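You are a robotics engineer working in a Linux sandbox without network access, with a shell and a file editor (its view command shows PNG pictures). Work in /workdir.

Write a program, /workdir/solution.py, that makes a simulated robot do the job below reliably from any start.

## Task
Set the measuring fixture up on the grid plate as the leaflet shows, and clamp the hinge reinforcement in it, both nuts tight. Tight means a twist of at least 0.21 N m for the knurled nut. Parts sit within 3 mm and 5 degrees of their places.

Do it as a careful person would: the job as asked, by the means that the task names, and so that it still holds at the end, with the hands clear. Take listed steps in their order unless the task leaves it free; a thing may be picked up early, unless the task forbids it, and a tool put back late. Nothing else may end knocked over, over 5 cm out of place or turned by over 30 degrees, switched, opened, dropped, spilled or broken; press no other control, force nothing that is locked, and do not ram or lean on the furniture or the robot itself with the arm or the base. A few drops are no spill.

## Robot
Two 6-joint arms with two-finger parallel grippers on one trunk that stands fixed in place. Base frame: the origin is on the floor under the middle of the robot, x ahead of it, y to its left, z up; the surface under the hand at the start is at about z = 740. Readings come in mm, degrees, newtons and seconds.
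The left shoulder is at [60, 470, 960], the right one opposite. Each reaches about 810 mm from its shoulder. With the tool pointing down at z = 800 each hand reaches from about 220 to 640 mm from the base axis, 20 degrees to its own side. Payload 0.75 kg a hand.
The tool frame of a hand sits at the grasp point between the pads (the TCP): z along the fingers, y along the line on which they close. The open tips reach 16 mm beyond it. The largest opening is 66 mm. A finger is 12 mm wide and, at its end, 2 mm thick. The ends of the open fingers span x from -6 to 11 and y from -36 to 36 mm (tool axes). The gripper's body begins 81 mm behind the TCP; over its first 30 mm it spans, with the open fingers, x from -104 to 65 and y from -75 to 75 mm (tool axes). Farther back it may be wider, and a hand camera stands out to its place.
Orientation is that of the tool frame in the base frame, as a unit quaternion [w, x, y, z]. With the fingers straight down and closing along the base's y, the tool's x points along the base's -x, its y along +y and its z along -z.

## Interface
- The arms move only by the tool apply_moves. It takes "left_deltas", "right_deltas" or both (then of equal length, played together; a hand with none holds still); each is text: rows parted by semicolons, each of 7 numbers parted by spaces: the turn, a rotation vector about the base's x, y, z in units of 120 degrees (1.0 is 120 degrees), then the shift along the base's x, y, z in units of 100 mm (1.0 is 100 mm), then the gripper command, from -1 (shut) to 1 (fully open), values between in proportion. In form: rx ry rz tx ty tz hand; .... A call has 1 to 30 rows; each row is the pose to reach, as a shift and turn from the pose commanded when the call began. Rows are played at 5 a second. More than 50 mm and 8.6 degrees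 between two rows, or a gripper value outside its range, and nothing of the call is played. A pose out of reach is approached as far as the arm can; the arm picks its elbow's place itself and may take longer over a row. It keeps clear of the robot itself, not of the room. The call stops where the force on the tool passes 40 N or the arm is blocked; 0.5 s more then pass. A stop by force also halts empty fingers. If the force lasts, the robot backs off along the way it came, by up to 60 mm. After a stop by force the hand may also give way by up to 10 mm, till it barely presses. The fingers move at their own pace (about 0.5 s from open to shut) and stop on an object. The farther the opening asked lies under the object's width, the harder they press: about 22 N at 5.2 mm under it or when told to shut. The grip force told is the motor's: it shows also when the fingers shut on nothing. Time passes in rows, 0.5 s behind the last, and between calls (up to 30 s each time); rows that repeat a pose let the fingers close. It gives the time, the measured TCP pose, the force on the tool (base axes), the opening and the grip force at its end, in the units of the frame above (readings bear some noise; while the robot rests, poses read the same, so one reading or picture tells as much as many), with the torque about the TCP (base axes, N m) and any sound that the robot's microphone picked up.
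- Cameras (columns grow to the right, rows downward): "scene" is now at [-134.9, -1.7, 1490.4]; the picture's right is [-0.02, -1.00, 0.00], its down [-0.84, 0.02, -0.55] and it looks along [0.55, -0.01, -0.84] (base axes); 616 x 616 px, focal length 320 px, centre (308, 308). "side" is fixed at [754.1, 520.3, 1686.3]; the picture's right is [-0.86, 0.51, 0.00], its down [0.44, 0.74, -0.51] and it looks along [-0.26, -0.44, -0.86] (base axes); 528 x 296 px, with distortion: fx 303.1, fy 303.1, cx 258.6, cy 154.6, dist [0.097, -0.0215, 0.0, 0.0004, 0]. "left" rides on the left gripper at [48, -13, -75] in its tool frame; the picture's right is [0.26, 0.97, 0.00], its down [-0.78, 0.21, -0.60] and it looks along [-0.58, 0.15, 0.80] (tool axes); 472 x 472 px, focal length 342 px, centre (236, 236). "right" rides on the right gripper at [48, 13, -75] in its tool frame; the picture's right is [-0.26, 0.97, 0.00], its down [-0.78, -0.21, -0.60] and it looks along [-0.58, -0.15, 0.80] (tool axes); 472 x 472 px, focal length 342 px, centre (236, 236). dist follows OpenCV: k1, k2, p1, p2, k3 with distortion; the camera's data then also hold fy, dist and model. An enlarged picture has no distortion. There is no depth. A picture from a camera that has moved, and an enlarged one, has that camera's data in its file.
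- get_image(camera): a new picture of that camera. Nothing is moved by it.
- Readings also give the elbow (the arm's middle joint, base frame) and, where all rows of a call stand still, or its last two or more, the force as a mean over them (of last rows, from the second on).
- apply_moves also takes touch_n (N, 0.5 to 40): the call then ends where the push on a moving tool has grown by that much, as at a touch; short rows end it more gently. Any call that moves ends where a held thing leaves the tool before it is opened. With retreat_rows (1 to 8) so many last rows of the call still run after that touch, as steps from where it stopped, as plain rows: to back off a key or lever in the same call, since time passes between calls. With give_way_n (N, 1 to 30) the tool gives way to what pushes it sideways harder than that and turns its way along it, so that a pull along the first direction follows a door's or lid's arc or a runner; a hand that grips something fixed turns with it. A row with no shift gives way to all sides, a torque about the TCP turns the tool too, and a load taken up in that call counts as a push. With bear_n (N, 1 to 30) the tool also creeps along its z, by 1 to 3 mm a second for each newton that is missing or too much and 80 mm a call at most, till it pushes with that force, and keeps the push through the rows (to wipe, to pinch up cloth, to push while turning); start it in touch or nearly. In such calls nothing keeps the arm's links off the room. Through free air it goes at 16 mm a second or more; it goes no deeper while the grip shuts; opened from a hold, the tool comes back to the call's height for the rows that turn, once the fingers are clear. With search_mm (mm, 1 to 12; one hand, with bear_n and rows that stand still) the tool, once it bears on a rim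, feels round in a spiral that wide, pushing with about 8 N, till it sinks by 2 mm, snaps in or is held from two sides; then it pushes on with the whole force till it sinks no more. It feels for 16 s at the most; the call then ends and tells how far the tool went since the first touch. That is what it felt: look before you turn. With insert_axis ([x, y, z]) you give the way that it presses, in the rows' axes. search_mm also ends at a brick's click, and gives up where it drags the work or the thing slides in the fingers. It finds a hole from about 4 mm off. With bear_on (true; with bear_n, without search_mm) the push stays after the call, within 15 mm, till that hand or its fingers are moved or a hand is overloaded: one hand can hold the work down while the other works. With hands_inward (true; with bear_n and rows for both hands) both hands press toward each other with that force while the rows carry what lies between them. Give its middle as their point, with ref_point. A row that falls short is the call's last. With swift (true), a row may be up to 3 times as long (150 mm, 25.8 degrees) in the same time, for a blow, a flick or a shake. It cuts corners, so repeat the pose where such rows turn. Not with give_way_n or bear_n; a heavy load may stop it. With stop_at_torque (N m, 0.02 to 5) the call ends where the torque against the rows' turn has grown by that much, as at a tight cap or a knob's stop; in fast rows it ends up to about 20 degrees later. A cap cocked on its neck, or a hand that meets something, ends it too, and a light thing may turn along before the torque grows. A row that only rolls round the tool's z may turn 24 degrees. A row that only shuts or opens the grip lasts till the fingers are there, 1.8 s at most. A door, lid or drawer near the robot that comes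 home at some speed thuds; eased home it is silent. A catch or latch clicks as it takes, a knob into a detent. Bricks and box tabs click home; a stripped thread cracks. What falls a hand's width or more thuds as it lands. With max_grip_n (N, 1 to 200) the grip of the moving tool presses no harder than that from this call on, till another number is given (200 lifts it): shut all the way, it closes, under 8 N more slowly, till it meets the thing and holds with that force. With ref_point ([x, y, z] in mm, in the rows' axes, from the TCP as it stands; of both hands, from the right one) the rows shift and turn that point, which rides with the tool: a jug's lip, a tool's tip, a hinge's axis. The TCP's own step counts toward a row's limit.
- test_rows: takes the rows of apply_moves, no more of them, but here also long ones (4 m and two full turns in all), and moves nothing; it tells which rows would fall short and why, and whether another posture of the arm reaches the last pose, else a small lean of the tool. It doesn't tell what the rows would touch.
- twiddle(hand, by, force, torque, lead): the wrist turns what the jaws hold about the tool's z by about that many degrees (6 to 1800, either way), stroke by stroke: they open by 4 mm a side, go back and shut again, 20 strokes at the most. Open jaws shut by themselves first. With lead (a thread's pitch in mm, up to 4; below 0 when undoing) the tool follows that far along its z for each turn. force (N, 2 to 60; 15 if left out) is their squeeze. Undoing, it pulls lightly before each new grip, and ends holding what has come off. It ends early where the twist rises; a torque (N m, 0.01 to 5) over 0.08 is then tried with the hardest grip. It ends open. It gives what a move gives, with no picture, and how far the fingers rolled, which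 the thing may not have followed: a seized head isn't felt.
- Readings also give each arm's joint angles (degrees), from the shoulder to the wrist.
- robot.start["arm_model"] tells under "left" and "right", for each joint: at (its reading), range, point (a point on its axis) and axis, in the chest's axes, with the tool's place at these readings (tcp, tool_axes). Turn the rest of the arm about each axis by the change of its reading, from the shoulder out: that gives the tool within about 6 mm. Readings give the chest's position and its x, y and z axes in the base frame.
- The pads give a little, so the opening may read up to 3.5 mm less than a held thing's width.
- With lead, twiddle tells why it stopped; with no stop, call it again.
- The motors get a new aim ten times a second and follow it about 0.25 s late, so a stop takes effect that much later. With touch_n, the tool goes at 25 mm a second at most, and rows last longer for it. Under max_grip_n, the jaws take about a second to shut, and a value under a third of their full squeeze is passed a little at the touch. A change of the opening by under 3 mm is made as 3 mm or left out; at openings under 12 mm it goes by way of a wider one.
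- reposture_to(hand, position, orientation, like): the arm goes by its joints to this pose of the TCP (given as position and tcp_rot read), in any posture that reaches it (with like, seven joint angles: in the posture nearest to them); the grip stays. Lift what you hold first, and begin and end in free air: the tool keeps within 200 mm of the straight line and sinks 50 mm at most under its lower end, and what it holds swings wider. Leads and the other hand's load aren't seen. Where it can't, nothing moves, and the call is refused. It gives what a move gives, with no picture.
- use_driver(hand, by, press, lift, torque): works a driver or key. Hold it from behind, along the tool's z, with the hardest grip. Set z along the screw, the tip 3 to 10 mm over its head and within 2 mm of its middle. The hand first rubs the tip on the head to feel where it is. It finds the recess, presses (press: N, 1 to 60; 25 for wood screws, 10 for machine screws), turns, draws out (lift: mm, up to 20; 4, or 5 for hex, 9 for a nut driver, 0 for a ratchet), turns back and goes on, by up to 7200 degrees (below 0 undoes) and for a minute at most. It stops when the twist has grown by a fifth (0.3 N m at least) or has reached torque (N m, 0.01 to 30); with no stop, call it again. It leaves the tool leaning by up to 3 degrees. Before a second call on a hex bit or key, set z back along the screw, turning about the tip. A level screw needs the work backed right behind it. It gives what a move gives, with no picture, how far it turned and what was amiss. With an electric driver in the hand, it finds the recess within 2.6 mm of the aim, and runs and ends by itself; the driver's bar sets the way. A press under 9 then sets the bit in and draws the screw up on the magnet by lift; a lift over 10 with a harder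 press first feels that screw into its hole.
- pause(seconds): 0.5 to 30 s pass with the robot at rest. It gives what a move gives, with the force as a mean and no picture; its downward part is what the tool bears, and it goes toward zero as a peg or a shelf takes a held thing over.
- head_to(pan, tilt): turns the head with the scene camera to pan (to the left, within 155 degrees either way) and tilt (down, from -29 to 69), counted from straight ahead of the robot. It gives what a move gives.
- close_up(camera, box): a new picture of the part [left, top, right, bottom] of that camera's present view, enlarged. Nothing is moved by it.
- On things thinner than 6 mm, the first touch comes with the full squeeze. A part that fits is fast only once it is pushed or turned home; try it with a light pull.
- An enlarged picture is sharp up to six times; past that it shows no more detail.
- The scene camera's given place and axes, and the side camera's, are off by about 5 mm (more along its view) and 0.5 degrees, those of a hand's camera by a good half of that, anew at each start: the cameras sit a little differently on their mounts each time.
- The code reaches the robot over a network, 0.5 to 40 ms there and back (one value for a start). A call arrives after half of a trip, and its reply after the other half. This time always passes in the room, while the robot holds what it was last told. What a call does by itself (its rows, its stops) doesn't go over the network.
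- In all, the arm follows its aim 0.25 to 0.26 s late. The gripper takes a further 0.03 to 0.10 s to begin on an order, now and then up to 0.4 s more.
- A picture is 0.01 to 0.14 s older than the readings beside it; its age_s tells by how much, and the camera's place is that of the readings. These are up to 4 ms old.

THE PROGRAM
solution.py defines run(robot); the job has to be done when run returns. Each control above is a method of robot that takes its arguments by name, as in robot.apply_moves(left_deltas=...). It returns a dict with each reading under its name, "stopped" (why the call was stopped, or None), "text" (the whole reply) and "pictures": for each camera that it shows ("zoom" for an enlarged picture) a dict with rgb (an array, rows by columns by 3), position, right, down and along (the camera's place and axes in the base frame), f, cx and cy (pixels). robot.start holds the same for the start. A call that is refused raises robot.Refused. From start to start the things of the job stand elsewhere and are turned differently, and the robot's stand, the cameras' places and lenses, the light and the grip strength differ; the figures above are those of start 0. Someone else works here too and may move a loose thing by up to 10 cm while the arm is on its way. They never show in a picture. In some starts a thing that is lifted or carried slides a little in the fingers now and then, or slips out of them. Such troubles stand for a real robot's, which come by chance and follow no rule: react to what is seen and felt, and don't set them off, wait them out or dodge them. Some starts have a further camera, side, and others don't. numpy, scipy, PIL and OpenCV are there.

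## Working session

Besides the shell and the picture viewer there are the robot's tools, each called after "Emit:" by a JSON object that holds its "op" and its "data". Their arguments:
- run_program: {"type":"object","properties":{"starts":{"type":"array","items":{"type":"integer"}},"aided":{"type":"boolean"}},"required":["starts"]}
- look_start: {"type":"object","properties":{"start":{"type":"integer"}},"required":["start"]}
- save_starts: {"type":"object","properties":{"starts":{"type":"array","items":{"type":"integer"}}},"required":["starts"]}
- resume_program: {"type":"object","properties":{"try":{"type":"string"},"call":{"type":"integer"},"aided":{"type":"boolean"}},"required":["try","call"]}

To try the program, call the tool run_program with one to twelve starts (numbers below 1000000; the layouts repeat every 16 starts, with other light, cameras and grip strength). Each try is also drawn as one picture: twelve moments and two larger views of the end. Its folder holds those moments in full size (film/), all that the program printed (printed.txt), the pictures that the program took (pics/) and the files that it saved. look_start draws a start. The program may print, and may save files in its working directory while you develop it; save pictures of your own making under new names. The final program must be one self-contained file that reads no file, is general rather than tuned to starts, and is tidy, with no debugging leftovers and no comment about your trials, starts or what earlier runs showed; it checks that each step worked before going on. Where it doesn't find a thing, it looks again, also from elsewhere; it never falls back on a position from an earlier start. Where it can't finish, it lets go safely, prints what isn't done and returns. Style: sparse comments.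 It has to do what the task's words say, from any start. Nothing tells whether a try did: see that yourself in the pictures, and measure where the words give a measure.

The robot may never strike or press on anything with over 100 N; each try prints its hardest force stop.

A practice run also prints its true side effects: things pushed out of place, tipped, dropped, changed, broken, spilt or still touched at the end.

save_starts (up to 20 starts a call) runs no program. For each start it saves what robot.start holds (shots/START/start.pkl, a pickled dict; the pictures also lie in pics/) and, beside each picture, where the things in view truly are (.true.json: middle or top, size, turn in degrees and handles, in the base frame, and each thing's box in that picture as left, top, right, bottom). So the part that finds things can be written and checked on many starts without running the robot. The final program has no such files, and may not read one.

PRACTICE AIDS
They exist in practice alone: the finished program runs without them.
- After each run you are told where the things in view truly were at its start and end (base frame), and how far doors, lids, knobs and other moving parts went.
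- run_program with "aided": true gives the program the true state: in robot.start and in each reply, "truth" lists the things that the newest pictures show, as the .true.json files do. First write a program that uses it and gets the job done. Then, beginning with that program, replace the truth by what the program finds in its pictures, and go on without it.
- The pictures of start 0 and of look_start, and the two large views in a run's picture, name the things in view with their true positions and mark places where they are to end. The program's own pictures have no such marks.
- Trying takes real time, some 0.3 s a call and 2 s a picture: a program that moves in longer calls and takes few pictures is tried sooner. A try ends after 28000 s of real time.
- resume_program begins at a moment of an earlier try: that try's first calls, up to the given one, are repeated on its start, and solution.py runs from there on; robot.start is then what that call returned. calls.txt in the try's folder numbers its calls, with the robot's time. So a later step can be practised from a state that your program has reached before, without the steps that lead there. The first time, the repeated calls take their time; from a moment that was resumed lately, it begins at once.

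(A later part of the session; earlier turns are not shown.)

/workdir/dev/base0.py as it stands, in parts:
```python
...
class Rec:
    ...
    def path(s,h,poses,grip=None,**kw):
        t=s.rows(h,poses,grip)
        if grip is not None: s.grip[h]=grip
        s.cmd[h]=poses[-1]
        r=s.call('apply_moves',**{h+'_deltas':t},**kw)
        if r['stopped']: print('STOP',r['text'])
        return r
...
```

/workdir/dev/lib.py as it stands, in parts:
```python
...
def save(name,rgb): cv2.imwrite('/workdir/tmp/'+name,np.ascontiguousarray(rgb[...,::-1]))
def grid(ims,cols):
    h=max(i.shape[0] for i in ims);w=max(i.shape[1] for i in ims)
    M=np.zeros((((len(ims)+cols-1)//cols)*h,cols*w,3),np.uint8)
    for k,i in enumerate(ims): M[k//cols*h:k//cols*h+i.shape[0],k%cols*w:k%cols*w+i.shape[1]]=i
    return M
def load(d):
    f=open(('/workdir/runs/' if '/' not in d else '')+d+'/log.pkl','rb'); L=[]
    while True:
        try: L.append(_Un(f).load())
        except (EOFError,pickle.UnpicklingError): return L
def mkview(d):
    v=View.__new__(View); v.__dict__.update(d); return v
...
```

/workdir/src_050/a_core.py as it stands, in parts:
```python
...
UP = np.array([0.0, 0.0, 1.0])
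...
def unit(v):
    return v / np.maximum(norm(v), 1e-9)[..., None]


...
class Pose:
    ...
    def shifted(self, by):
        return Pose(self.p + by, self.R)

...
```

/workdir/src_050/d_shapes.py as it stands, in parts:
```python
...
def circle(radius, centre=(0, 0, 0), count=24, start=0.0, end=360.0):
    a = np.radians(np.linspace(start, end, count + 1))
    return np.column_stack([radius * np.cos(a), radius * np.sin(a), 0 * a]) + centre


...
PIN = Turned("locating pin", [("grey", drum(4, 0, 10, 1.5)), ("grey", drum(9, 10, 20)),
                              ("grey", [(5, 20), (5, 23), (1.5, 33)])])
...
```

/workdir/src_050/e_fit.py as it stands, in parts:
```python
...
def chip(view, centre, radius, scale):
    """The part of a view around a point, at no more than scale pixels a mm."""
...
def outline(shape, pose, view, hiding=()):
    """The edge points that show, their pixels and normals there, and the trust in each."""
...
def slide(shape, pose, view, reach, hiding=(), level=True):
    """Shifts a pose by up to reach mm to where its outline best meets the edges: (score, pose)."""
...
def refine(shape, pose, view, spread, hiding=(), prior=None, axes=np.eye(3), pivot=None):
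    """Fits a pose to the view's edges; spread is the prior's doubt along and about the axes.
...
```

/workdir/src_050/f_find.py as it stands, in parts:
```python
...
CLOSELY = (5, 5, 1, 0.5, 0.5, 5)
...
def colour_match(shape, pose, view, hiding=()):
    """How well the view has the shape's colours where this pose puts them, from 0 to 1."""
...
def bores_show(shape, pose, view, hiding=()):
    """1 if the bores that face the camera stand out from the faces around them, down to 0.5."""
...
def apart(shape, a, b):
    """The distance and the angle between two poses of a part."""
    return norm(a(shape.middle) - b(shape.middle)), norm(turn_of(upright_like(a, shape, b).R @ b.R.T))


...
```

```bash
cd /workdir && sed -n 1,316p src/f_find.py | head -190 && grep -n "def rate" -A48 src/g_plan.py && grep -n "class Planner" -A22 src/g_plan.py
```

```text
# ---------------------------------------------------------------- finding things

# Log colour against the plate's grey (red over green, blue over green, brightness), and its scatter.
TONES = {"gold": ((0.2, -0.85, -0.75), (0.08, 0.2, 0.4)), "brass": ((0.2, -0.87, -0.75), (0.08, 0.2, 0.45)),
         "red": ((0.88, -0.2, -0.95), (0.22, 0.1, 0.42)), "blue": ((-0.43, 0.37, -0.85), (0.13, 0.16, 0.4)),
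         "orange": ((0.62, -0.9, -0.58), (0.15, 0.3, 0.33)), "black": ((-0.07, -0.14, -1.62), (0.09, 0.11, 0.35)),
         "white": ((0, -0.09, 0), (0.035, 0.06, 0.26)), "grey": ((-0.04, -0.06, -0.28), (0.06, 0.08, 0.25)),
         "dark": ((0, -0.04, -0.7), (0.04, 0.06, 0.22))}
TELLING = {GOLD: ["gold"], BLUE: ["blue"], PAD: ["red"], PIN: ["grey"], BLACK_SPACER: ["black"], WHITE_SPACER: ["white"],
           HINGE: ["dark", "grey"], FINGER: ["orange"], NUT: ["brass"], SPHERE: ["black", "white"]}
CLOSELY = (5, 5, 1, 0.5, 0.5, 5)
SEEN = 0.3


def tones(rgb):
    logs = np.log(np.asarray(rgb, np.float32) + 6)
    return np.stack([logs[..., 0] - logs[..., 1], logs[..., 2] - logs[..., 1], logs.mean(-1)], -1)


def plate_tone(view, plate):
    uv = view.project(plate(GRID[:3, 1:].reshape(-1, 3) + [25, 25, 0]))
    return np.median(tones(sample(view.rgb, uv[None]))[0][view.inside(uv)], axis=0)


def table_tone(view, plate):
    """The table's colour against the plate's."""
    uv = view.project(plate(box(np.arange(-130, 140, 20), (-195, -185, -175, 175, 185, 195), (-20,))))
    return np.median(tones(sample(view.rgb, uv[None]))[0][view.inside(uv)], axis=0) - plate_tone(view, plate)


def likeness(tone, colour, shade=0.0):
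    """From 0 to 1; a tone may be darker by shade at no cost."""
    mean, scatter = TONES[colour]
    miss = tone - mean
    miss[..., 2] += np.clip(-miss[..., 2], 0, shade)
    return 1 / (1 + (norm(miss / scatter) / 2.4) ** 8)


def colour_match(shape, pose, view, hiding=()):
    """How well the view has the shape's colours where this pose puts them, from 0 to 1."""
    points = pose(shape.patches)
    uv = view.project(points)
    shows = (~shape.blocks(shape.skin, pose.local(view.pose.p)) & view.inside(uv)
             & ~hidden(points, view.pose.p, hiding))
    tone = tones(sample(view.rgb, uv[None]))[0] - view.grey
    picks = [(colour, shows & (shape.colours == colour)) for colour in TELLING.get(shape, shape.colours[:1])]
    return min([np.percentile(likeness(tone[pick], colour, view.shade), 40)
                for colour, pick in picks if pick.sum() > 3] or [0])


def bores_show(shape, pose, view, hiding=()):
    """1 if the bores that face the camera stand out from the faces around them, down to 0.5."""
    marks = [1.0]
    for mouth, out in shape.bores:
        if unit(pose.local(view.pose.p) - mouth) @ out > 0.3 and not hidden(pose([mouth + out]), view.pose.p, hiding)[0]:
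            inner, outer = (tones(sample(view.rgb, view.project(pose(circle(r, mouth)))[None]))[0] for r in (2.5, 7.5))
            marks.append(np.clip(np.percentile(norm(inner - np.median(outer, axis=0)), 70) / 0.4, 0, 1))
    return 0.5 + 0.5 * min(marks)


def holes_show(thing, view, known):
    """Whether a hole of the plate shows where a light thing would hide it."""
    for plate in (other for other in known if other.shape is PLATE and thing.shape in (PIN, WHITE_SPACER)):
        holes = plate.pose(HOLES)
        for hole in holes[hidden(holes, view.pose.p, [Thing(thing.shape, thing.pose, placed=True)])]:
            inner, outer = (tones(sample(view.rgb, view.project(circle(r, hole))[None]))[0, :, 2] for r in (2, 8))
            if np.percentile(outer, 15) - np.percentile(inner, 70) > 0.3:
                return True
    return False


def resting(shape, R, xy, level):
    """The pose with these axes in which the shape rests on a level, its middle over xy."""
    return Pose([*(np.asarray(xy)[:2] - (R @ shape.middle)[:2]), level - (shape.corners @ R[2]).min()], R)


def lying(shape):
    return ry(85.6 if shape is SPHERE else 90)


def stances(shape):
    """The ways in which a part can rest on a flat top."""
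    if shape is HINGE:
        return [rz(yaw) for yaw in range(0, 360, 6)]
    if shape is FINGER:
        return [rz(yaw) @ R for yaw in range(0, 360, 10) for R in (np.eye(3), rx(90))]
    ends = [np.eye(3)] + [rx(180)] * (shape in (GOLD, BLUE, PAD, NUT))
    ends += [rz(yaw) @ ry(lean) for yaw in range(0, 360, 15) for lean in {PAD: (59.5,), PIN: (59.5, 120)}.get(shape, ())]
    return ends + [rz(yaw) @ lying(shape) for yaw in range(0, 180 if shape in REVERSIBLE else 360, 12)]


def leanings(shape):
    """The ways in which a part can lie with one end propped up."""
    tips = ([rx(pitch) for pitch in (-10, -5, 5, 10)] + [ry(-12), ry(12)] if shape is HINGE else
            [ry(pitch) for pitch in (-24, -12, 12, 24)] if shape is FINGER else
            [ry(90 + pitch) for pitch in (-50, -36, -24, -12, 12, 24, 36, 50)])
    return [rz(yaw) @ tip for yaw in range(0, 360, 6 if shape is HINGE else 12) for tip in tips]


def cocked(shape, seat):
    """The ways in which a peg can hang in the mouth of its hole."""
    return [seat.raised(PEGS[shape]) * Pose(R=rz(yaw) @ ry(12)) * Pose(-4 * UP) for yaw in range(0, 360, 45) if shape in PEGS]


def end_for_end(pin):
    """The pose of a pin whose collar lies the same, with peg and cone swapped."""
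    return pin * Pose(30 * UP, rx(180))


def leans(pose):
    return min(abs(pose.lean - rest) for rest in (0, 90, 180)) > 4.9


def levels_at(point, things):
    """The heights of the flat tops on which a part could rest at this place, the lowest first."""
    tops = [(thing.pose.p[2] + top, thing) for thing in things for top in thing.shape.tops]
    tops = [(top, thing) for top, thing in tops if thing.distance(np.r_[point[:2], top - 1]) < 0]
    return [TABLE] * all(thing.shape is HINGE for _, thing in tops) + sorted(top for top, _ in tops)


def paint(mask, view, thing, grow, value):
    for solid in thing.shape.solids:
        points = thing.pose(solid.corners)
        if view.pose.local(points)[:, 2].min() > 5:
            hull = cv2.convexHull(view.project(points).round().astype(np.int32))
            cv2.fillConvexPoly(mask, hull, value)
            cv2.polylines(mask, [hull], True, value, max(1, int(2 * grow)))


def seeds(view, shapes, known):
    """Pixels at which something of a shape's colour stands out that no known thing accounts for."""
    scale = view.f / max(norm(view.on_level(view.size / 2, TABLE) - view.pose.p), 100)
    factor = min(1.0, 0.7 / scale)
    small = copy.copy(view)
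    small.rgb = cv2.resize(view.rgb, None, fx=factor, fy=factor, interpolation=cv2.INTER_AREA)
    small.f, small.centre, scale = view.f * factor, (view.centre + 0.5) * factor - 0.5, scale * factor
    tone = cv2.GaussianBlur(tones(small.rgb), (0, 0), 0.7)
    floor = small.on_level(np.dstack(np.meshgrid(np.arange(tone.shape[1]), np.arange(tone.shape[0]))), TABLE)
    free = ((floor[..., 0] > 205) & (floor[..., 0] < 930) & (abs(floor[..., 1]) < 740)).astype(np.uint8)
    tops = np.zeros_like(free)
    for thing in known:
        paint(free, small, thing, 2.5 * scale, 0)
    for thing in known:
        if len(thing.shape.holes):
            corners = thing.shape.solids[0].corners
            rim = thing.pose(corners[corners[:, 2] == thing.shape.height] * [0.96, 0.97, 1])
            cv2.fillConvexPoly(tops, cv2.convexHull(small.project(rim).round().astype(np.int32)), 1)
            for hole in thing.pose(thing.shape.holes):
                cv2.fillConvexPoly(tops, small.project(circle(7, hole)).round().astype(np.int32), 0)
    for thing in sorted(known, key=lambda thing: thing.shape is not HINGE):
        if not len(thing.shape.holes):
            paint(tops, small, thing, 2.5 * scale, int(thing.shape is HINGE and thing.placed))
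    ground = tones(cv2.medianBlur(small.rgb, int(45 * scale) | 1))
    unlike = norm((tone - view.grey - view.table) / [0.04, 0.05, 0.5])
    bare = cv2.erode((unlike < 1).astype(np.uint8), np.ones((7, 7)))
    table = np.zeros_like(free)
    if bare.any():
        cv2.fillConvexPoly(table, cv2.convexHull(cv2.findNonZero(bare)), 1)
    odd = np.clip(unlike - 1, 0, 1) * free * table + np.clip(norm((tone - ground) / [0.06, 0.08, 0.07]) - 1, 0, 1) * tops
    for shape in shapes:
        blobs = cv2.GaussianBlur((odd * likeness(tone - view.grey, TELLING[shape][0])).astype(np.float32), (0, 0), 6 * scale)
        peaks = (blobs == cv2.dilate(blobs, np.ones((int(24 * scale) | 1,) * 2))) & (blobs > 0.2)
        for row, col in np.argwhere(peaks):
            yield shape, (np.array([col, row]) + 0.5) / factor - 0.5, blobs[row, col]


def upright_like(pose, shape, like):
    """The same pose of a turned part, spun about its own axis to be nearest to another."""
    if not isinstance(shape, Turned):
        return pose
    return Pose(pose.p, between(like.R[:, 2], pose.R[:, 2]) @ like.R)


def apart(shape, a, b):
    """The distance and the angle between two poses of a part."""
    return norm(a(shape.middle) - b(shape.middle)), norm(turn_of(upright_like(a, shape, b).R @ b.R.T))


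def agree(shape, a, b):
    distance, angle = apart(shape, a, b)
    return distance < 2.5 and angle < 3.2


def judge(shape, pose, view, known, spread=(5, 5, 0.3, 0.2, 0.2, 5)):
    """Sharpens a pose in a view, and rates it by edges and colour."""
    if isinstance(shape, Turned) and 45 < pose.lean < 135:
        spread = (*spread[:5], 8)
    if leans(pose):
203:    def rate(self, stop):
204-        """Lower bounds on the cost of each hand, hold and spin at a stop."""
205-        if stop not in self.costs:
206-            down = -self.R[..., 2] @ stop.pose.R[2]
207-            sideways = abs(self.R[..., 1] @ stop.pose.R[2])
208-            able = (down > 0.45) & (sideways < 0.45)
209-            R, p = stop.pose.R @ self.R[able], stop.pose(self.p[able])
210-            floor = stop.pose(self.shape.corners)[:, 2].min() + (stop.depth if self.shape in PEGS else 0)
211-            heights = R[:, 2] @ EXTREMES.T + p[:, 2:]
212-            height = heights[:, :4].min(1) - floor
213-            fixed = 2.2 * (1 - down[able]) + 8 * sideways[able] ** 2 + (np.maximum(3.5 - height, 0) / 2.5) ** 2
214-            fixed[(height < 1.3) | (heights[:, 4:].min(1) < TABLE + 2)] = np.inf
215-            self.costs[stop] = np.full((2, *able.shape), np.inf, np.float32)
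216-            for k, hand in enumerate(SIDE):
217-                self.costs[stop][k][able] = fixed + strain(ik(hand, p, R)) + self.rig.arms[hand].misgivings(p, R)
218-            self.least[stop] = self.costs[stop].min(2)
219-        return self.least[stop]
220-
221-    def approach(self, stop, hand, tool, width):
222-        """The cost of the tight spots at this pose, the pose from which the open hand best comes in, and its bodies."""
223-        arm, best = self.rig.arms[hand], (np.inf, None, [])
224-        tools = [tool.shifted(stop.shove * t) for t in (0, 0.33, 0.67, 1)] if stop.shoved else [tool]
225-        if any(arm.joints(pose, SPARE) is None for pose in tools + [tool.raised(stop.depth + 16)]):
226-            return best
227-        if stop not in self.surroundings:
228-            near = [thing for thing in self.things if thing.distance(stop.pose.p) < 330]
229-            seats = [thing for thing in near if thing in stop.seats or thing.shape is PLATE]
230-            fixed, loose = split_loose([thing for thing in near if thing not in seats])
231-            self.surroundings[stop] = Obstacles(seats + [self.part] * bool(stop.skew)), Obstacles(fixed), Obstacles(loose)
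232-        seats, fixed, loose = self.surroundings[stop]
233-        for cost, palms, hover in ((0.7, PALM, tool.raised(0.8 * HOVER)), (0, SWEEP, tool * Pose(-UP * HOVER))):
234-            bodies = [body for pose in tools for body in hand_bodies(hand, pose, stop.opening(width), palms)]
235-            gap = fixed.clearance(bodies, 8, table=False)
236-            if gap < 2 or seats.clearance(bodies[:2], 2) < 1 or seats.clearance(bodies[2:], 4) < 3:
237-                break
238-            spare = loose.clearance(bodies, 9, table=False)
239-            cost += (8 - gap) ** 2 / 12 + (BLOCKED if spare < 3 else (9 - spare) ** 2 / 10)
240-            if cost < best[0] and arm.joints(hover, SPARE) is not None:
241-                best = cost, hover, bodies
242-        return best
243-
244-    def tool(self, stop, k, h):
245-        spin = self.costs[stop][k, h].argmin()
246-        return stop.pose * Pose(self.p[h, spin], self.R[h, spin]), spin
247-
248-    def confirm(self, stop, k, h):
249-        """Checks the best spin of a hold; True if that was done before."""
250-        tool, spin = self.tool(stop, k, h)
251-        if (stop, k, h, spin) in self.confirmed:
191:class Planner:
192-    """Finds the cheapest chain of picks and placings, checking clearances only where they matter."""
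193-
194-    def __init__(self, rig, part, things, holds=None):
195-        self.rig, self.part, self.shape = rig, part, part.shape
196-        self.things = [thing for thing in things if thing is not part]
197-        self.holds, self.spins = holds or holds_of(part.shape), spins_of(part.shape)
198-        self.R = self.spins @ np.array([hold.tool.R for hold in self.holds])[:, None]
199-        self.p = np.einsum("sij,hj->hsi", self.spins, [hold.tool.p for hold in self.holds])
200-        self.hold_costs = np.array([hold.cost for hold in self.holds])
201-        self.costs, self.least, self.confirmed, self.surroundings = {}, {}, set(), {}
202-
203-    def rate(self, stop):
204-        """Lower bounds on the cost of each hand, hold and spin at a stop."""
205-        if stop not in self.costs:
206-            down = -self.R[..., 2] @ stop.pose.R[2]
207-            sideways = abs(self.R[..., 1] @ stop.pose.R[2])
208-            able = (down > 0.45) & (sideways < 0.45)
209-            R, p = stop.pose.R @ self.R[able], stop.pose(self.p[able])
210-            floor = stop.pose(self.shape.corners)[:, 2].min() + (stop.depth if self.shape in PEGS else 0)
211-            heights = R[:, 2] @ EXTREMES.T + p[:, 2:]
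212-            height = heights[:, :4].min(1) - floor
213-            fixed = 2.2 * (1 - down[able]) + 8 * sideways[able] ** 2 + (np.maximum(3.5 - height, 0) / 2.5) ** 2
```

```bash
cd /workdir && cat dev/cm.py && cat src/e_fit.py | sed -n 1,103p
```

```text
from lib import *
rows=[]
for run in sorted(os.path.basename(d) for p in sys.argv[1:] for d in glob.glob('/workdir/runs/%s_*'%p)):
    for l in load(run):
        if l[0]=='view' and l[1].split()[2] in('look','inspect') and l[3] and l[3][0][0]=='locating pin':
            d=dict(l[2]); d['rgb']=cv2.imdecode(d.pop('jpg'),1); v=mkview(d); pose=l[3][0][1]
            part=chip(v,pose(PIN.middle),PIN.size+6,5); e=refine(PIN,pose,part,CLOSELY)[1]; c=colour_match(PIN,pose,part)
            pts=pose(PIN.patches); sh=~PIN.blocks(PIN.skin,pose.local(v.pose.p)); t=tones(sample(part.rgb,part.project(pts)[None]))[0][sh]-v.grey
            rows.append((run,l[1].split()[0],round(pose.lean),round(float(e),2),round(float(c),2),round(float(v.glare),2),np.percentile(t,[25,50,75],axis=0).T.round(2).tolist(),round(float(v.shade),2),float(l[1].split()[-1])))
print(len(rows))
for r in rows:
    if r[3]>0.5 and r[4]<0.7: print(*r)


# ---------------------------------------------------------------- fitting shapes to pictures

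def chip(view, centre, radius, scale):
    """The part of a view around a point, at no more than scale pixels a mm."""
    has = view.f / max(view.pose.local(centre)[2], 20)
    middle = view.project(centre)
    low = np.clip(middle - 1.25 * radius * has, 0, view.size - 16).astype(int)
    high = np.clip(middle + 1.25 * radius * has, low + 16, view.size).astype(int)
    small = copy.copy(view)
    small.rgb = view.rgb[low[1]:high[1], low[0]:high[0]].astype(np.float32)
    factor = min(1.0, scale / has)
    if factor < 1:
        small.rgb = cv2.resize(small.rgb, None, fx=factor, fy=factor, interpolation=cv2.INTER_AREA)
    small.f, small.centre = view.f * factor, (view.centre - low + 0.5) * factor - 0.5
    small.size, small.scale = np.array(small.rgb.shape[1::-1]), has * factor
    smooth = cv2.GaussianBlur(small.rgb, (0, 0), 0.8)
    small.slopes = [cv2.Sobel(smooth, cv2.CV_32F, 1 - k, k, scale=0.125) for k in (0, 1)]
    gx, gy = small.slopes
    xx, yy, xy = (gx * gx).sum(2), (gy * gy).sum(2), (gx * gy).sum(2)
    small.noise = 2.2 * np.sqrt(np.percentile(xx + yy, 40)) + 0.3
    small.field = np.dstack([xx - yy, 2 * xy]) / (xx + yy + small.noise ** 2)[..., None]
    return small


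def hidden(points, eye, things):
    out = np.zeros(len(points), bool)
    for thing in things:
        out |= thing.shape.blocks(thing.pose.local(points), thing.pose.local(eye), 0.0 if thing.placed else 0.7)
    return out


def outline(shape, pose, view, hiding=()):
    """The edge points that show, their pixels and normals there, and the trust in each."""
    eye = pose.local(view.pose.p)
    points, tangents, trust = (np.concatenate(part) for part in zip(*shape.edges(eye)))
    facing = ~shape.blocks(points, eye)
    points, tangents = pose(points[facing]), tangents[facing] @ pose.R.T
    uv = view.project(points)
    shows = view.inside(uv, 3) & ~hidden(points, view.pose.p, hiding)
    run = unit(view.project(points + 0.1 * tangents) - uv)
    return points[shows], uv[shows], (run[:, ::-1] * [1, -1])[shows], trust[facing][shows]


def doubled(normals):
    return np.column_stack([normals[:, 0] ** 2 - normals[:, 1] ** 2, 2 * normals[:, 0] * normals[:, 1]])


def slide(shape, pose, view, reach, hiding=(), level=True):
    """Shifts a pose by up to reach mm to where its outline best meets the edges: (score, pose)."""
    _, uv, normals, trust = outline(shape, pose, view, hiding)
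    if len(uv) < 20:
        return 0.0, pose
    r = int(reach * view.scale) + 1
    low = uv.min(0).astype(int) - 1
    width, height = uv.max(0).astype(int) - low + 3
    template = np.zeros((height, width, 2), np.float32)
    np.add.at(template, tuple((np.round(uv).astype(int) - low).T[::-1]), doubled(normals) * trust[:, None] / trust.sum())
    field = np.pad(view.field, ((r, r), (r, r), (0, 0)))[low[1]:low[1] + height + 2 * r, low[0]:low[0] + width + 2 * r]
    _, score, _, shift = cv2.minMaxLoc(cv2.matchTemplate(np.ascontiguousarray(field), template, cv2.TM_CCORR))
    middle = pose(shape.middle)
    pixel = view.project(middle) + shift - r
    to = view.on_level(pixel, middle[2]) if level else view.pose.p + view.rays(pixel) * view.pose.local(middle)[2]
    return score, pose.shifted(to - middle)


def nearest_edges(view, uv, normals, reach):
    """How far along each normal the nearest good edge lies (pixels), and how good it is."""
    steps = np.arange(-reach - 1, reach + 1.01, 0.5)
    places = uv[:, None] + normals[:, None] * steps[:, None]
    gx, gy = (sample(slope, places) for slope in view.slopes)
    across = norm(gx * normals[:, None, :1] + gy * normals[:, None, 1:])
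    clear = across ** 2 / ((gx ** 2 + gy ** 2).sum(2) + view.noise ** 2)
    peak = (across[:, 1:-1] >= across[:, :-2]) & (across[:, 1:-1] >= across[:, 2:])
    merit = peak * (clear ** 3 * across ** 0.3 * np.exp(-(steps / reach) ** 2))[:, 1:-1]
    rows, k = np.arange(len(uv)), merit.argmax(1) + 1
    a, b, c = (across[rows, k + d] for d in (-1, 0, 1))
    offsets = steps[k] + 0.25 * np.clip((c - a) / np.maximum(2 * b - a - c, 1e-6), -1, 1)
    return offsets, np.clip(2.5 * clear[rows, k] - 1, 0, 1) * (merit.max(1) > 0)


def refine(shape, pose, view, spread, hiding=(), prior=None, axes=np.eye(3), pivot=None):
    """Fits a pose to the view's edges; spread is the prior's doubt along and about the axes.

    Returns the pose, and the share of the outline that meets an edge."""
    prior, spread = prior or pose, np.array(spread, float)
    pivot, doubt = shape.middle if pivot is None else pivot, 0.35 + 0.05 * view.scale
    for reach in (2.0, 1.4, 1.0, 0.7, 0.5, 0.5):
        points, uv, normals, trust = outline(shape, pose, view, hiding)
        if len(uv) < 12:
            return pose, 0.0
        offsets, good = nearest_edges(view, uv, normals, max(1.5, round(reach * view.scale)))
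        local = view.pose.local(points)
        push = np.column_stack([normals, -(normals * local[:, :2]).sum(1) / local[:, 2]])
        push = (push * view.f / local[:, 2:]) @ view.pose.R.T
        J = np.hstack([push @ axes, np.radians(np.cross(points - pose(pivot), push)) @ axes])
        soft = max(doubt, 0.5 * (reach - 0.4) * view.scale)
        weights = trust * good / (2 * doubt * (1 + (offsets / soft) ** 2)) ** 2
        x = np.r_[(pose(pivot) - prior(pivot)) @ axes, turn_of(pose.R @ prior.R.T) @ axes]
        step = np.linalg.solve(np.diag(spread ** -2) + J.T @ (weights[:, None] * J), J.T @ (weights * offsets) - x / spread ** 2)
        pose = pose.turned(turn(axes @ step[3:]), pose(pivot)).shifted(axes @ step[:3])
    return pose, trust @ (good * np.exp(-(offsets / (2.2 * doubt)) ** 2)) / trust.sum()
```

```bash
cd /workdir && sed -n 186,235p src/f_find.py && cat dev/lib.py | head -40 && cat dev/tr.sh && bash dev/tr.sh 051_start2 55 64 . | cut -c1-200
```

```text
def judge(shape, pose, view, known, spread=(5, 5, 0.3, 0.2, 0.2, 5)):
    """Sharpens a pose in a view, and rates it by edges and colour."""
    if isinstance(shape, Turned) and 45 < pose.lean < 135:
        spread = (*spread[:5], 8)
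    if leans(pose):
        spread = (5, 5, 2, 4, 4, 6)
    elif shape is SPHERE and in_hole(shape, pose):
        spread = (*spread[:3], 1.5, 1.5, 5)
    part = chip(view, pose(shape.middle), shape.size + 6, 2.5 if shape.size > 60 else 5)
    near = [thing for thing in known if norm(thing.middle - pose(shape.middle)) < thing.shape.size + shape.size + 150]
    pose, score = refine(shape, pose, part, spread, near)
    score *= max(colour_match(shape, pose, part, near), view.glare) * bores_show(shape, pose, part, near)
    score *= 0.3 if holes_show(Thing(shape, pose), part, near) else 1
    return Thing(shape, pose, score, depth=PEGS[shape] if in_hole(shape, pose) else 0)


def find_near(thing, view, known, reach):
    """The thing as a close view shows it, within reach of where it was."""
    pose = slide(thing.shape, thing.pose, chip(view, thing.middle, thing.shape.size + reach, 1.6), reach, known)[1]
    return judge(thing.shape, judge(thing.shape, pose, view, known).pose, view, known, CLOSELY)


def find_hinge(near, view, known, reach):
    """The hinge reinforcement however it has come down within reach of a pose; its block shows best."""
    part = chip(view, near(HINGE.middle), HINGE.size + reach, 1.3)

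    def best(shape, poses, reach, count):
        slid = sorted((slide(shape, pose, part, reach, known) for pose in poses), key=lambda item: -item[0])
        return [pose for _, pose in slid[:count]]

    rough = best(BLOCK, [near * Pose(R=rz(yaw) @ ry(tip)) for yaw in range(-42, 43, 6) for tip in (-15, 0, 15)], reach, 1)[0]
    pivot, poses = rough(BLOCK.middle), [rough]
    for step in (5, 2.5, 1.2):
        turns = [turn(vector) for vector in box(*[(-step, 0, step)] * 3)]
        poses = best(HINGE, [pose.turned(R, pivot).shifted(depth * step * unit(pivot - view.pose.p))
                             for pose in poses for R in turns for depth in (-2, 0, 2)], 1, 3)
    seen = [judge(HINGE, refine(HINGE, pose, part, (3, 3, 3, 2, 2, 2), known)[0], view, known) for pose in poses]
    return max(seen, key=lambda thing: thing.score)


def key_point(shape):
    return shape.skin[shape.colours == TELLING[shape][0]].mean(0)


def explain(shape, pixel, view, known, propped=False):
    """The best pose of a shape whose key point shows at about this pixel; if need be, propped up on something."""
    key = key_point(shape)
    centre = view.on_level(pixel, PLATE_TOP)
    near = [thing for thing in known if thing.distance(centre) < shape.size + 70]
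    part, found = chip(view, centre, 1.3 * shape.size + 25, 1.0 if shape is HINGE else 1.6), []
import glob,os,pickle,sys
_here=os.path.dirname(os.path.abspath(__file__))
exec(compile(''.join(open(f).read() for f in sorted(glob.glob(_here+'/../src/*.py'))),'all_src','exec'))
np.set_printoptions(precision=2, suppress=True, linewidth=200)
def save(name,rgb): cv2.imwrite('/workdir/tmp/'+name,np.ascontiguousarray(rgb[...,::-1]))
def grid(ims,cols):
    h=max(i.shape[0] for i in ims);w=max(i.shape[1] for i in ims)
    M=np.zeros((((len(ims)+cols-1)//cols)*h,cols*w,3),np.uint8)
    for k,i in enumerate(ims): M[k//cols*h:k//cols*h+i.shape[0],k%cols*w:k%cols*w+i.shape[1]]=i
    return M
def load(d):
    f=open(('/workdir/runs/' if '/' not in d else '')+d+'/log.pkl','rb'); L=[]
    while True:
        try: L.append(_Un(f).load())
        except (EOFError,pickle.UnpicklingError): return L
def mkview(d):
    v=View.__new__(View); v.__dict__.update(d); return v
class _Un(pickle.Unpickler):
    def persistent_load(s,i): return Pose(i[1],np.array(i[2]))
def rect(v,o,ex,ey,w,h,s=8,step=5,gam=.7):
    xs=np.arange(w[0]*s,w[1]*s)/s; ys=np.arange(h[1]*s,h[0]*s,-1)/s
    P=o+xs[None,:,None]*ex+ys[:,None,None]*ey
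    im=sample(v.rgb,v.project(P)); im=(255*(im/255.)**gam).astype(np.uint8).copy()
    for x in range(int(np.ceil(w[0]/step))*step,int(w[1]),step):
        c=int((x-w[0])*s); im[::4,c]=(255,255,0); cv2.putText(im,str(x),(c+1,im.shape[0]-3),0,.33,(255,0,0),1)
    for y in range(int(np.ceil(h[0]/step))*step,int(h[1]),step):
        r=min(int((h[1]-y)*s),im.shape[0]-1); im[r,::4]=(255,255,0); cv2.putText(im,str(y),(0,r-2),0,.33,(255,0,0),1)
    return im
def side(v,X,w,h,s=8,step=5):
    d=np.r_[X[:2]-v.pose.p[:2],0]; d/=norm(d); return rect(v,np.r_[X[:2],0],np.cross(d,UP),UP,w,h,s,step)
def top(v,X,zz,w,h,s=8,yaw=0,step=5): return rect(v,np.r_[X[:2],zz],rz(yaw)@[0,-1,0],rz(yaw)@[1,0,0],w,h,s,step)
def survey_data(d):
    """calibration, scene views by name, hand views of parts, truth"""
    d=glob.glob('/workdir/runs/00[67]_start%s'%d)[0]
    vals,pp,pR,sp,sR=pickle.load(open('/workdir/tmp/cal9.pkl','rb'))[d]
    cal=Calibration(Pose(pp,pR)); cal.values=vals; S={}; H=[]; T=None
    for l in load(d):
        if l[0]!='view': continue
        v=mkview(l[2])
        if isinstance(l[1],str):
#!/bin/bash
# tr.sh run from to [grep]
grep -v ' ck ' /workdir/runs/$1/trace.txt | awk -v a=${2:-0} -v b=${3:-99999} '$1>=a && $1<=b' | grep -E "${4:-.}" | sed 's/ [0-9]*s / /; s/; the commanded.*//; s/stopped in row//; s/-\?0\.0[0-9]/0/g; s/\(\.[0-9]\)[0-9]\([] ]\|$\)/\1\2/g' | cut -c1-140
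59 found 17 0 ()
59 WANT {'blind': False, 'skew': -30} -30 left 4.9 [456 516 749]
61 look [1.8 0.9 0] -4.6 0.2
61 TROUBLE the locating pin is not where it was
```

```bash
cd /workdir && cat > dev/cm2.py <<'E'
from lib import *
ims=[]
for run,ns in (('051_start2',('61','90')),('051_start13',('120',))):
    for l in load(run):
        if l[0]=='view' and l[1].split()[0] in ns and l[1].split()[2]=='look':
            d=dict(l[2]); d['rgb']=cv2.imdecode(d.pop('jpg'),1); v=mkview(d); pose=l[3][0][1]
            part=chip(v,pose(PIN.middle),PIN.size+6,5); p2,e=refine(PIN,pose,part,CLOSELY); c=colour_match(PIN,pose,part)
            print(run,l[1],pose.p,pose.lean,'edge',e,'col',c,'bores',bores_show(PIN,pose,part),'noise',part.noise,part.scale, 'eye',v.pose.p)
            im=part.rgb.astype(np.uint8).copy(); im=cv2.resize(im,None,fx=1.5,fy=1.5)
            _,uv,_,_=outline(PIN,pose,part)
            im2=im.copy()
            for u in uv: cv2.circle(im2,tuple((u*1.5).astype(int)),1,(255,0,0),-1)
            ims+= [im,im2]
save('a.png',grid(ims,2))
E
cd dev && python3 cm2.py
```

```text
051_start2 61 102s look [1.8 0.9 -0.06] -4.64 0.27 [459.03 500.15 748.9 ] 89.89101674824647 edge 0.26914135995967914 col 0.9689117001139173 bores 1.0 noise 2.837679 5.0 eye [450.59 477.74 897.18]
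051_start2 90 122s look [1.2 0.1 0.3] -2.92 0.26 [458.56 499.86 749.3 ] 89.91933577324045 edge 0.23544424156352056 col 0.9981263768842157 bores 1.0 noise 2.7194426 5.0 eye [423.87 534.43 899.26]
051_start13 120 169s look [2.6 -2.1 -0.3] -177.75 0.22 [333.15  81.36 748.76] 90.16619859770157 edge 0.2221035293246528 col 0.9914509448951246 bores 1.0 noise 2.3145192 5.0 eye [311.49 112.44 901.39]
```

View /workdir/tmp/a.png

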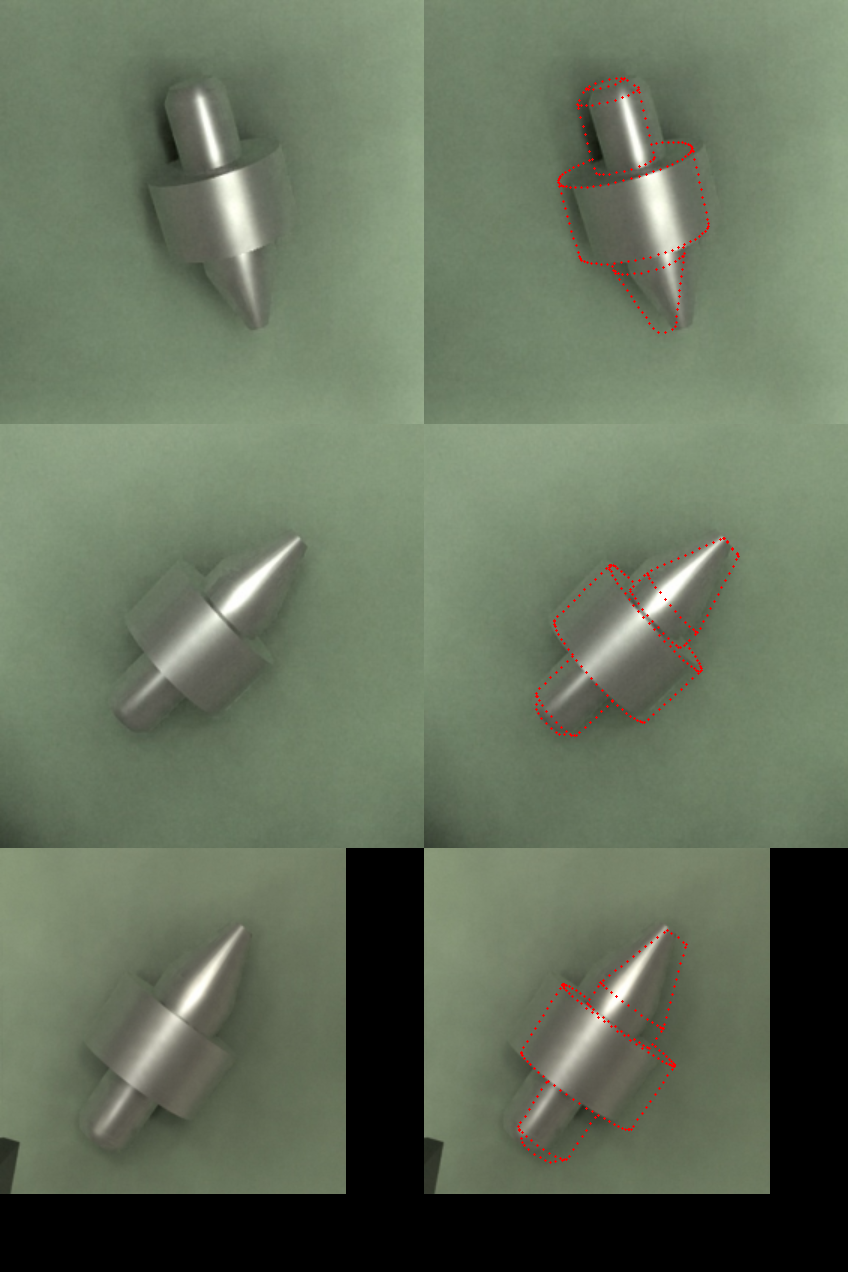

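```bash
cd /workdir && cat > dev/cm3.py <<'E'
from lib import *
import lib, multiprocessing as mp
def chip2(view, centre, radius, scale, boost, sig):
    small=chip(view,centre,radius,scale)
    if not boost: return small
    wide=cv2.GaussianBlur(small.rgb,(0,0),sig)
    smooth = cv2.GaussianBlur(small.rgb, (0, 0), 0.8)+boost*(wide-wide.mean(2,keepdims=True))
    small.slopes = [cv2.Sobel(smooth, cv2.CV_32F, 1 - k, k, scale=0.125) for k in (0, 1)]
    gx, gy = small.slopes
    xx, yy, xy = (gx * gx).sum(2), (gy * gy).sum(2), (gx * gy).sum(2)
    small.noise = 2.2 * np.sqrt(np.percentile(xx + yy, 40)) + 0.3
    small.field = np.dstack([xx - yy, 2 * xy]) / (xx + yy + small.noise ** 2)[..., None]
    return small
def fn(pose,v,boost,sig):
    pose=slide(PIN,pose,chip2(v,pose(PIN.middle),PIN.size+8,1.6,boost,sig*0.6),8)[1]
    for sp in ((5, 5, 0.3, 0.2, 0.2, 8),(5, 5, 1, 0.5, 0.5, 8)):
        pose,e=refine(PIN,pose,chip2(v,pose(PIN.middle),PIN.size+6,5,boost,sig),sp)
    return pose,e
def multi(pose,v):
    part=chip(v,pose(PIN.middle),PIN.size+6,5); side=unit(np.cross(pose.R[:,2],UP)+1e-6)
    R=[refine(PIN,refine(PIN,pose.shifted(s*side),part,(5, 5, 0.3, 0.2, 0.2, 8))[0],part,(5, 5, 1, 0.5, 0.5, 8)) for s in (0,-1.5,1.5,-3,3)]
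    return max(R,key=lambda r:r[1])
def work(run):
    rows=[]
    for l in load(run):
        if l[0]=='view' and l[1].split()[2] in('look',) and l[3] and l[3][0][0]=='locating pin' and l[3][0][1].lean>45:
            d=dict(l[2]); d['rgb']=cv2.imdecode(d.pop('jpg'),1); v=mkview(d); pose=l[3][0][1]
            R=[fn(pose,v,0,1),multi(pose,v),fn(pose,v,2,1.5),fn(pose,v,4,2)]
            rows.append((run,l[1].split()[0],float(l[1].split()[-1]),np.array([r[1] for r in R]),np.array([apart(PIN,r[0],pose)[0] for r in R])))
    return rows
runs=sorted(os.path.basename(d) for p in sys.argv[1:] for d in glob.glob('/workdir/runs/%s_*'%p) if os.path.exists(d+'/log.pkl'))
with mp.Pool(4) as P: rows=sum(P.map(work,runs),[])
print(len(rows)); print(np.percentile([r[3] for r in rows],[2,10,50],axis=0))
for r in rows:
    if r[3].min()<0.42 or r[4].max()>0.8: print(*r)
E
ls runs | awk -F_ '{print $1}' | uniq -c | tail -14 | tr '\n' ' '; nproc; cd dev && time python3 cm3.py 04[3-9] 051 | tail -50
```

```text
      1 038       2 039       2 040      12 041       1 042      12 043       1 044       1 045      12 046      12 047       4 048       3 049      12 050       3 051 2
86
[[0.11 0.1  0.11 0.11]
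 [0.14 0.16 0.14 0.13]
 [0.63 0.63 0.61 0.61]]
043_start44 386 0.05 [0.11 0.11 0.11 0.1 ] [6.24 3.13 6.45 6.46]
046_start16 527 0.19 [0.14 0.1  0.06 0.12] [4.96 0.18 4.95 5.53]
046_start16 564 0.63 [0.35 0.61 0.58 0.57] [2.15 0.19 0.19 0.21]
046_start19 832 0.15 [0.12 0.13 0.12 0.12] [0.77 0.37 0.56 0.58]
046_start21 577 0.16 [0.15 0.14 0.13 0.13] [0.05 0.11 0.04 0.03]
046_start22 474 0.14 [0.12 0.15 0.13 0.12] [0.99 0.17 0.1  0.07]
046_start24 364 0.37 [0.38 0.38 0.38 0.32] [0.04 0.1  0.06 9.33]
046_start24 366 0.23 [0.13 0.15 0.13 0.13] [3.89 1.39 3.87 3.88]
046_start24 511 0.04 [0.15 0.15 0.15 0.15] [1.65 1.51 1.63 1.63]
046_start24 790 0.14 [0.13 0.11 0.13 0.14] [4.62 3.45 3.87 3.93]
046_start28 786 0.05 [0.14 0.18 0.14 0.13] [0.42 0.2  0.42 0.42]
046_start28 921 0.02 [0.09 0.1  0.09 0.1 ] [11.8   1.01 11.8  11.97]
046_start30 1014 0.15 [0.07 0.18 0.15 0.14] [1.31 1.14 1.12 1.12]
046_start30 1073 0.17 [0.17 0.17 0.16 0.12] [0.19 0.07 0.22 0.3 ]
051_start13 120 0.22 [0.12 0.43 0.27 0.4 ] [10.67  2.57  2.    2.55]
051_start2 61 0.27 [0.27 0.55 0.26 0.26] [0.13 1.85 0.06 0.08]
051_start2 90 0.26 [0.54 0.53 0.5  0.5 ] [1.25 1.24 1.25 1.24]
051_start2 159 0.3 [0.28 0.29 0.27 0.26] [0.58 0.58 0.58 0.57]
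051_start29 61 0.41 [0.41 0.41 0.34 0.32] [0.25 0.24 0.19 0.14]
051_start29 84 0.51 [0.5  0.5  0.42 0.41] [0.08 0.08 0.1  0.07]
real	0m9.421s
user	0m17.173s
sys	0m0.176s
```

```bash
cd /workdir && grep -n "Planner(" src/*.py && cat dev/ed.py && cat dev/x21.py && sed -n 252,400p src/g_plan.py
```

```text
src/g_plan.py:384:    planner, others = Planner(rig, part, things), [thing for thing in things if thing is not part]
src/g_plan.py:403:    planner, least = Planner(rig, part, things, holds_of(part.shape)[::2]), min(6, obstacles.clearance([part], table=False) - 1)
src/g_plan.py:474:            found = Planner(rig, pusher, things).search(starts_of(pusher, things), [], goals, best.cost)
src/g_plan.py:481:    return bool(Planner(rig, part, things).best_at(starts_of(part, things), 16)[1]
src/i_work.py:53:        hover = Planner(self.rig, self.part, self.cell.things).approach(stop, self.hand, tool, self.width)[1]
src/i_work.py:255:        planner = Planner(self.rig, self.part, self.cell.things, [Hold(self.load.pose.inv(), self.width, 0)])
src/j_job.py:65:            now, later = (Planner(self.rig, part, things).best_at(starts_of(part, things), 14)[0]
def sub(f,a,b,c=1):
    f='/workdir/src/'+f; s=open(f).read(); assert a in s,(f,a); open(f,'w').write(s.replace(a,b,c))
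def cut(f,a,b,new):
    f='/workdir/src/'+f; s=open(f).read(); i=s.index(a); j=s.index(b,i) if b else len(s); open(f,'w').write(s[:i]+new+s[j:])
import os as _os
_rng=np.random.default_rng(int.from_bytes(_os.urandom(3),'big'))
_starts=starts_of; _look=Worker.look_in_hand; _mode=dict(blind=False,skew=0)
def starts_of(part,things):
    out=_starts(part,things); sk=[s for s in out if s.skew==_mode['skew']]
    return sk or out
def look_in_hand(self):
    if _mode['blind']: raise Trouble('blind')
    v=_look(self); trace('ASKEW',np.degrees(np.arcsin(self.load.pose.R[1,2]))); return v
Worker.look_in_hand=look_in_hand
def run(robot):
    robot=Recorder(robot); job=Job(robot); cell=job.cell; cell.prepare(); rig=job.rig
    for k in range(4):
        part=next(t for t in cell.things if t.shape is PIN and 45<t.pose.lean<135)
        _mode.update(skew=int(_rng.choice([-30,-22,-12,12,22,30])),blind=k==2)
        w=plan(rig,part,cell.things,[s for s in table_stops(PIN,cell.things,8) if s.pose.lean>45])
        if not w.legs or w.blockers: trace('NOWAY',_mode); continue
        leg=w.legs[0]; trace('WANT',_mode,leg.start.skew,leg.hand,180-leg.pick.lean,part.middle)
        job.worker=Worker(cell,leg.hand,part)
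        try: job.worker.move(leg)
        except Trouble as t: job.trouble=t; trace('TROUBLE',str(t))
        job.take_stock()
        trace('AFTER',[(t.middle,t.pose.lean) for t in cell.things if t.shape is PIN])
            return True
        self.confirmed.add((stop, k, h, spin))
        self.costs[stop][k, h, spin] += self.approach(stop, list(SIDE)[k], tool, self.holds[h].width)[0]
        self.least[stop][k, h] = self.costs[stop][k, h].min()
        return False

    def best_at(self, stops, limit=np.inf, hand=None):
        """The cheapest way to hold the part at one of the stops: its cost, and a leg that ends there."""
        barred = np.array([[0 if hand in (None, own) else np.inf] for own in SIDE])
        costs = np.array([self.rate(stop) + stop.toll + self.hold_costs + barred for stop in stops])
        while costs.size and costs.min() < limit:
            s, k, h = np.unravel_index(costs.argmin(), costs.shape)
            if self.confirm(stops[s], k, h):
                return costs[s, k, h], Leg(list(SIDE)[k], self.holds[h], None, self.tool(stops[s], k, h)[0], None, stops[s])
            costs[s, k, h] = self.least[stops[s]][k, h] + stops[s].toll + self.hold_costs[h]
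        return np.inf, None

    def cheapest(self, stops, table, first, last):
        """The best chain by the bounds as they stand: its cost and its (from, hand and hold, to).

        The stops before first are starts, those from last on are goals."""
        tolls, own = np.array([stop.toll for stop in stops]), np.tile(self.hold_costs, 2)
        sources, arrive, best, steps = np.arange(first), tolls, (np.inf, 0, 0), []
        while len(sources) and len(steps) < 4:
            leaving = table[sources] + arrive[sources, None]
            totals = table + (leaving.min(0) + own)
            steps.append((totals.argmin(1), sources[leaving.argmin(0)]))
            arrive = totals.min(1) + tolls
            best = min(best, (arrive[last:].min(), len(steps), last + arrive[last:].argmin()))
            sources = first + np.flatnonzero(arrive[first:last] < best[0])
        chain, at = [], best[2]
        for chosen, sources in steps[:best[1]][::-1]:
            chain.insert(0, (sources[chosen[at]], chosen[at], at))
            at = chain[0][0]
        return best[0], chain

    def search(self, starts, stations, goals, limit=np.inf):
        """The best way that costs less than the limit."""
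        stops = starts + stations + goals
        table = np.array([self.rate(stop).ravel() for stop in stops])
        for _ in range(900 if goals else 0):
            cost, chain = self.cheapest(stops, table, len(starts), len(starts + stations))
            if not cost < limit:
                break
            ends = [(s, *divmod(column, len(self.holds))) for a, column, b in chain for s in (a, b)]
            if all([self.confirm(stops[s], k, h) for s, k, h in ends]):
                tools = [self.tool(stops[s], k, h)[0] for s, k, h in ends]
                return self.way(cost, [Leg(list(SIDE)[k], self.holds[h], *tools[2 * n:2 * n + 2], stops[a], stops[b])
                                       for n, ((a, k, h), (b, _, _)) in enumerate(zip(ends[::2], ends[1::2]))])
            for s, k, h in ends:
                for near in np.argsort(self.least[stops[s]][k] + self.hold_costs)[:5].tolist() + [h] * 8:
                    if np.isfinite(self.least[stops[s]][k, near]):
                        self.confirm(stops[s], k, near)
                table[s] = self.least[stops[s]].ravel()
        return Way(np.inf, self.part)

    def way(self, cost, legs):
        room = [body for leg in legs for stop, tool in ((leg.start, leg.pick), (leg.stop, leg.place))
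                for body in self.approach(stop, leg.hand, tool, leg.hold.width)[2]]
        room += [Thing(self.shape, stop.pose.raised(rise)) for leg in legs for rise in (0, 20)
                 for stop in [leg.stop] + [leg.start] * bool(leg.start.skew)]
        room = [Thing(body.shape, body.pose, placed=True) for body in room]
        blockers = [thing for thing in self.things if thing.loose and Obstacles([thing]).clearance(room, 4, table=False) < 3]
        return Way(cost, self.part, legs, room, blockers)


def with_room(shape, stops, things, least):
    """The stops at which the part keeps clear of what is fixed; a loose part in its way costs a toll."""
    fixed, loose = map(Obstacles, split_loose(things))
    kept = []
    for stop in stops:
        bodies = [Thing(shape, stop.pose.raised(rise)) for rise in (stop.depth + 10 * bool(stop.depth), 30)]
        if fixed.clearance(bodies, least + 1, table=False) > least:
            spare = loose.clearance(bodies + [Thing(shape, stop.pose)], 12, table=False)
            stop.toll += BLOCKED if spare < 3 else (12 - spare) ** 2 / 20
            kept.append(stop)
    return kept


def starts_of(part, things):
    """The part as it lies, end for end if that looks the same, and as the jaws could turn it."""
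    shape, poses = part.shape, [part.pose]
    if shape in REVERSIBLE and isinstance(shape, Turned):
        poses.append(part.pose * Pose(UP * shape.height, rx(180)))
    stops = [Stop(pose, part.depth, seats=tuple(thing for thing in things if part.depth and thing.placed
                                                and thing.distance(part.pose.p) < 12)) for pose in poses]
    if part.depth or (isinstance(shape, Turned) and not 45 < part.pose.lean < 135):
        return stops
    pivot = part.pose(handles(shape)[0][2].mean(0))
    skewed = [Stop(pose.turned(rz(skew), pivot), toll=1.5 + (skew / 16) ** 2, skew=skew)
              for pose in poses for skew in (-30, -22, -12, 12, 22, 30)]
    return stops + with_room(shape, skewed, [thing for thing in things if thing is not part], 3)


def free_spots(shape, things, count):
    """Well spread places on the table with room for a part and a hand around it, and how good each is."""
    spots = box(np.arange(280, 650, 25), np.arange(-550, 551, 25), (TABLE,))
    room = np.min([thing.distance(spots + UP * z) for thing in things for z in (10, 35)], axis=0) - shape.size
    room = np.minimum(room, spots[:, 0] - 235 - shape.size)
    reach = np.array([norm(spots[:, :2] - shoulder[:2]) for shoulder in SHOULDER.values()])
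    merit = np.minimum(room, 55) - 0.3 * np.maximum(reach.max(0) - 560, 0).clip(0, 100) - 0.3 * abs(reach.min(0) - 480)
    chosen = []
    for k in np.argsort(-merit):
        if room[k] > 12 and all(norm(spots[k] - spots[other]) > 70 for other in chosen):
            chosen.append(k)
    return [(spots[k], ((55 - min(room[k], 55)) / 30) ** 2) for k in chosen[:count]]


def table_stops(shape, things, count=4):
    """Places on the table where a part may be put down."""
    if shape is HINGE:
        spots = [(spot, 0) for spot in box(np.arange(290, 600, 40), np.arange(-480, 481, 40), (TABLE,))
                 if min(thing.distance(spot + 10 * UP) for thing in things if not thing.loose) > 45]
        ways = [(rz(yaw), 4.0) for yaw in range(0, 360, 20)]
    elif shape is FINGER:
        spots, ways = free_spots(shape, things, count), [(rz(yaw), 4.0) for yaw in range(0, 360, 15)]
    else:
        spots = free_spots(shape, things, count)
        ways = [(np.eye(3), 6.0 if shape in PEGS else 4.0)] + [(rz(yaw) @ lying(shape), 8.0) for yaw in range(0, 360, 30)]
    return with_room(shape, [Stop(resting(shape, R, spot, TABLE), toll=toll + cramped)
                             for spot, cramped in spots for R, toll in ways], things, 8)


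def hole_stops(shape, things, plate):
    """The plate's holes that the fixture does not need."""
    needed = np.vstack([*RINGS.values(), GRID[3, [1, 4]]])
    return with_room(shape, [Stop(plate * Pose(hole - UP * PEGS[shape]), PEGS[shape], 4.0)
                             for hole in HOLES if shape in PEGS and norm(needed - hole).min() > 1], things, 8)


def plan(rig, part, things, goals):
    """The best way for a part to one of the goals, if need be by way of places where it is taken anew."""
    planner, others = Planner(rig, part, things), [thing for thing in things if thing is not part]
    starts = starts_of(part, things)
    if planner.best_at(starts)[1] is None:
        return Way(np.inf, part)
    direct = planner.search(starts, [], goals)
    if direct.cost < 7.5:
        return direct
    stations = table_stops(part.shape, others) + hole_stops(part.shape, others, rig.calibration.plate)
    return min(direct, planner.search(starts, stations, goals, direct.cost), key=lambda way: way.cost)


def nearer_shoulder(point):
    """The level line from the nearer shoulder to a point."""
    return min(((point - shoulder) * [1, 1, 0] for shoulder in SHOULDER.values()), key=norm)


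def shoves(rig, part, things):
```

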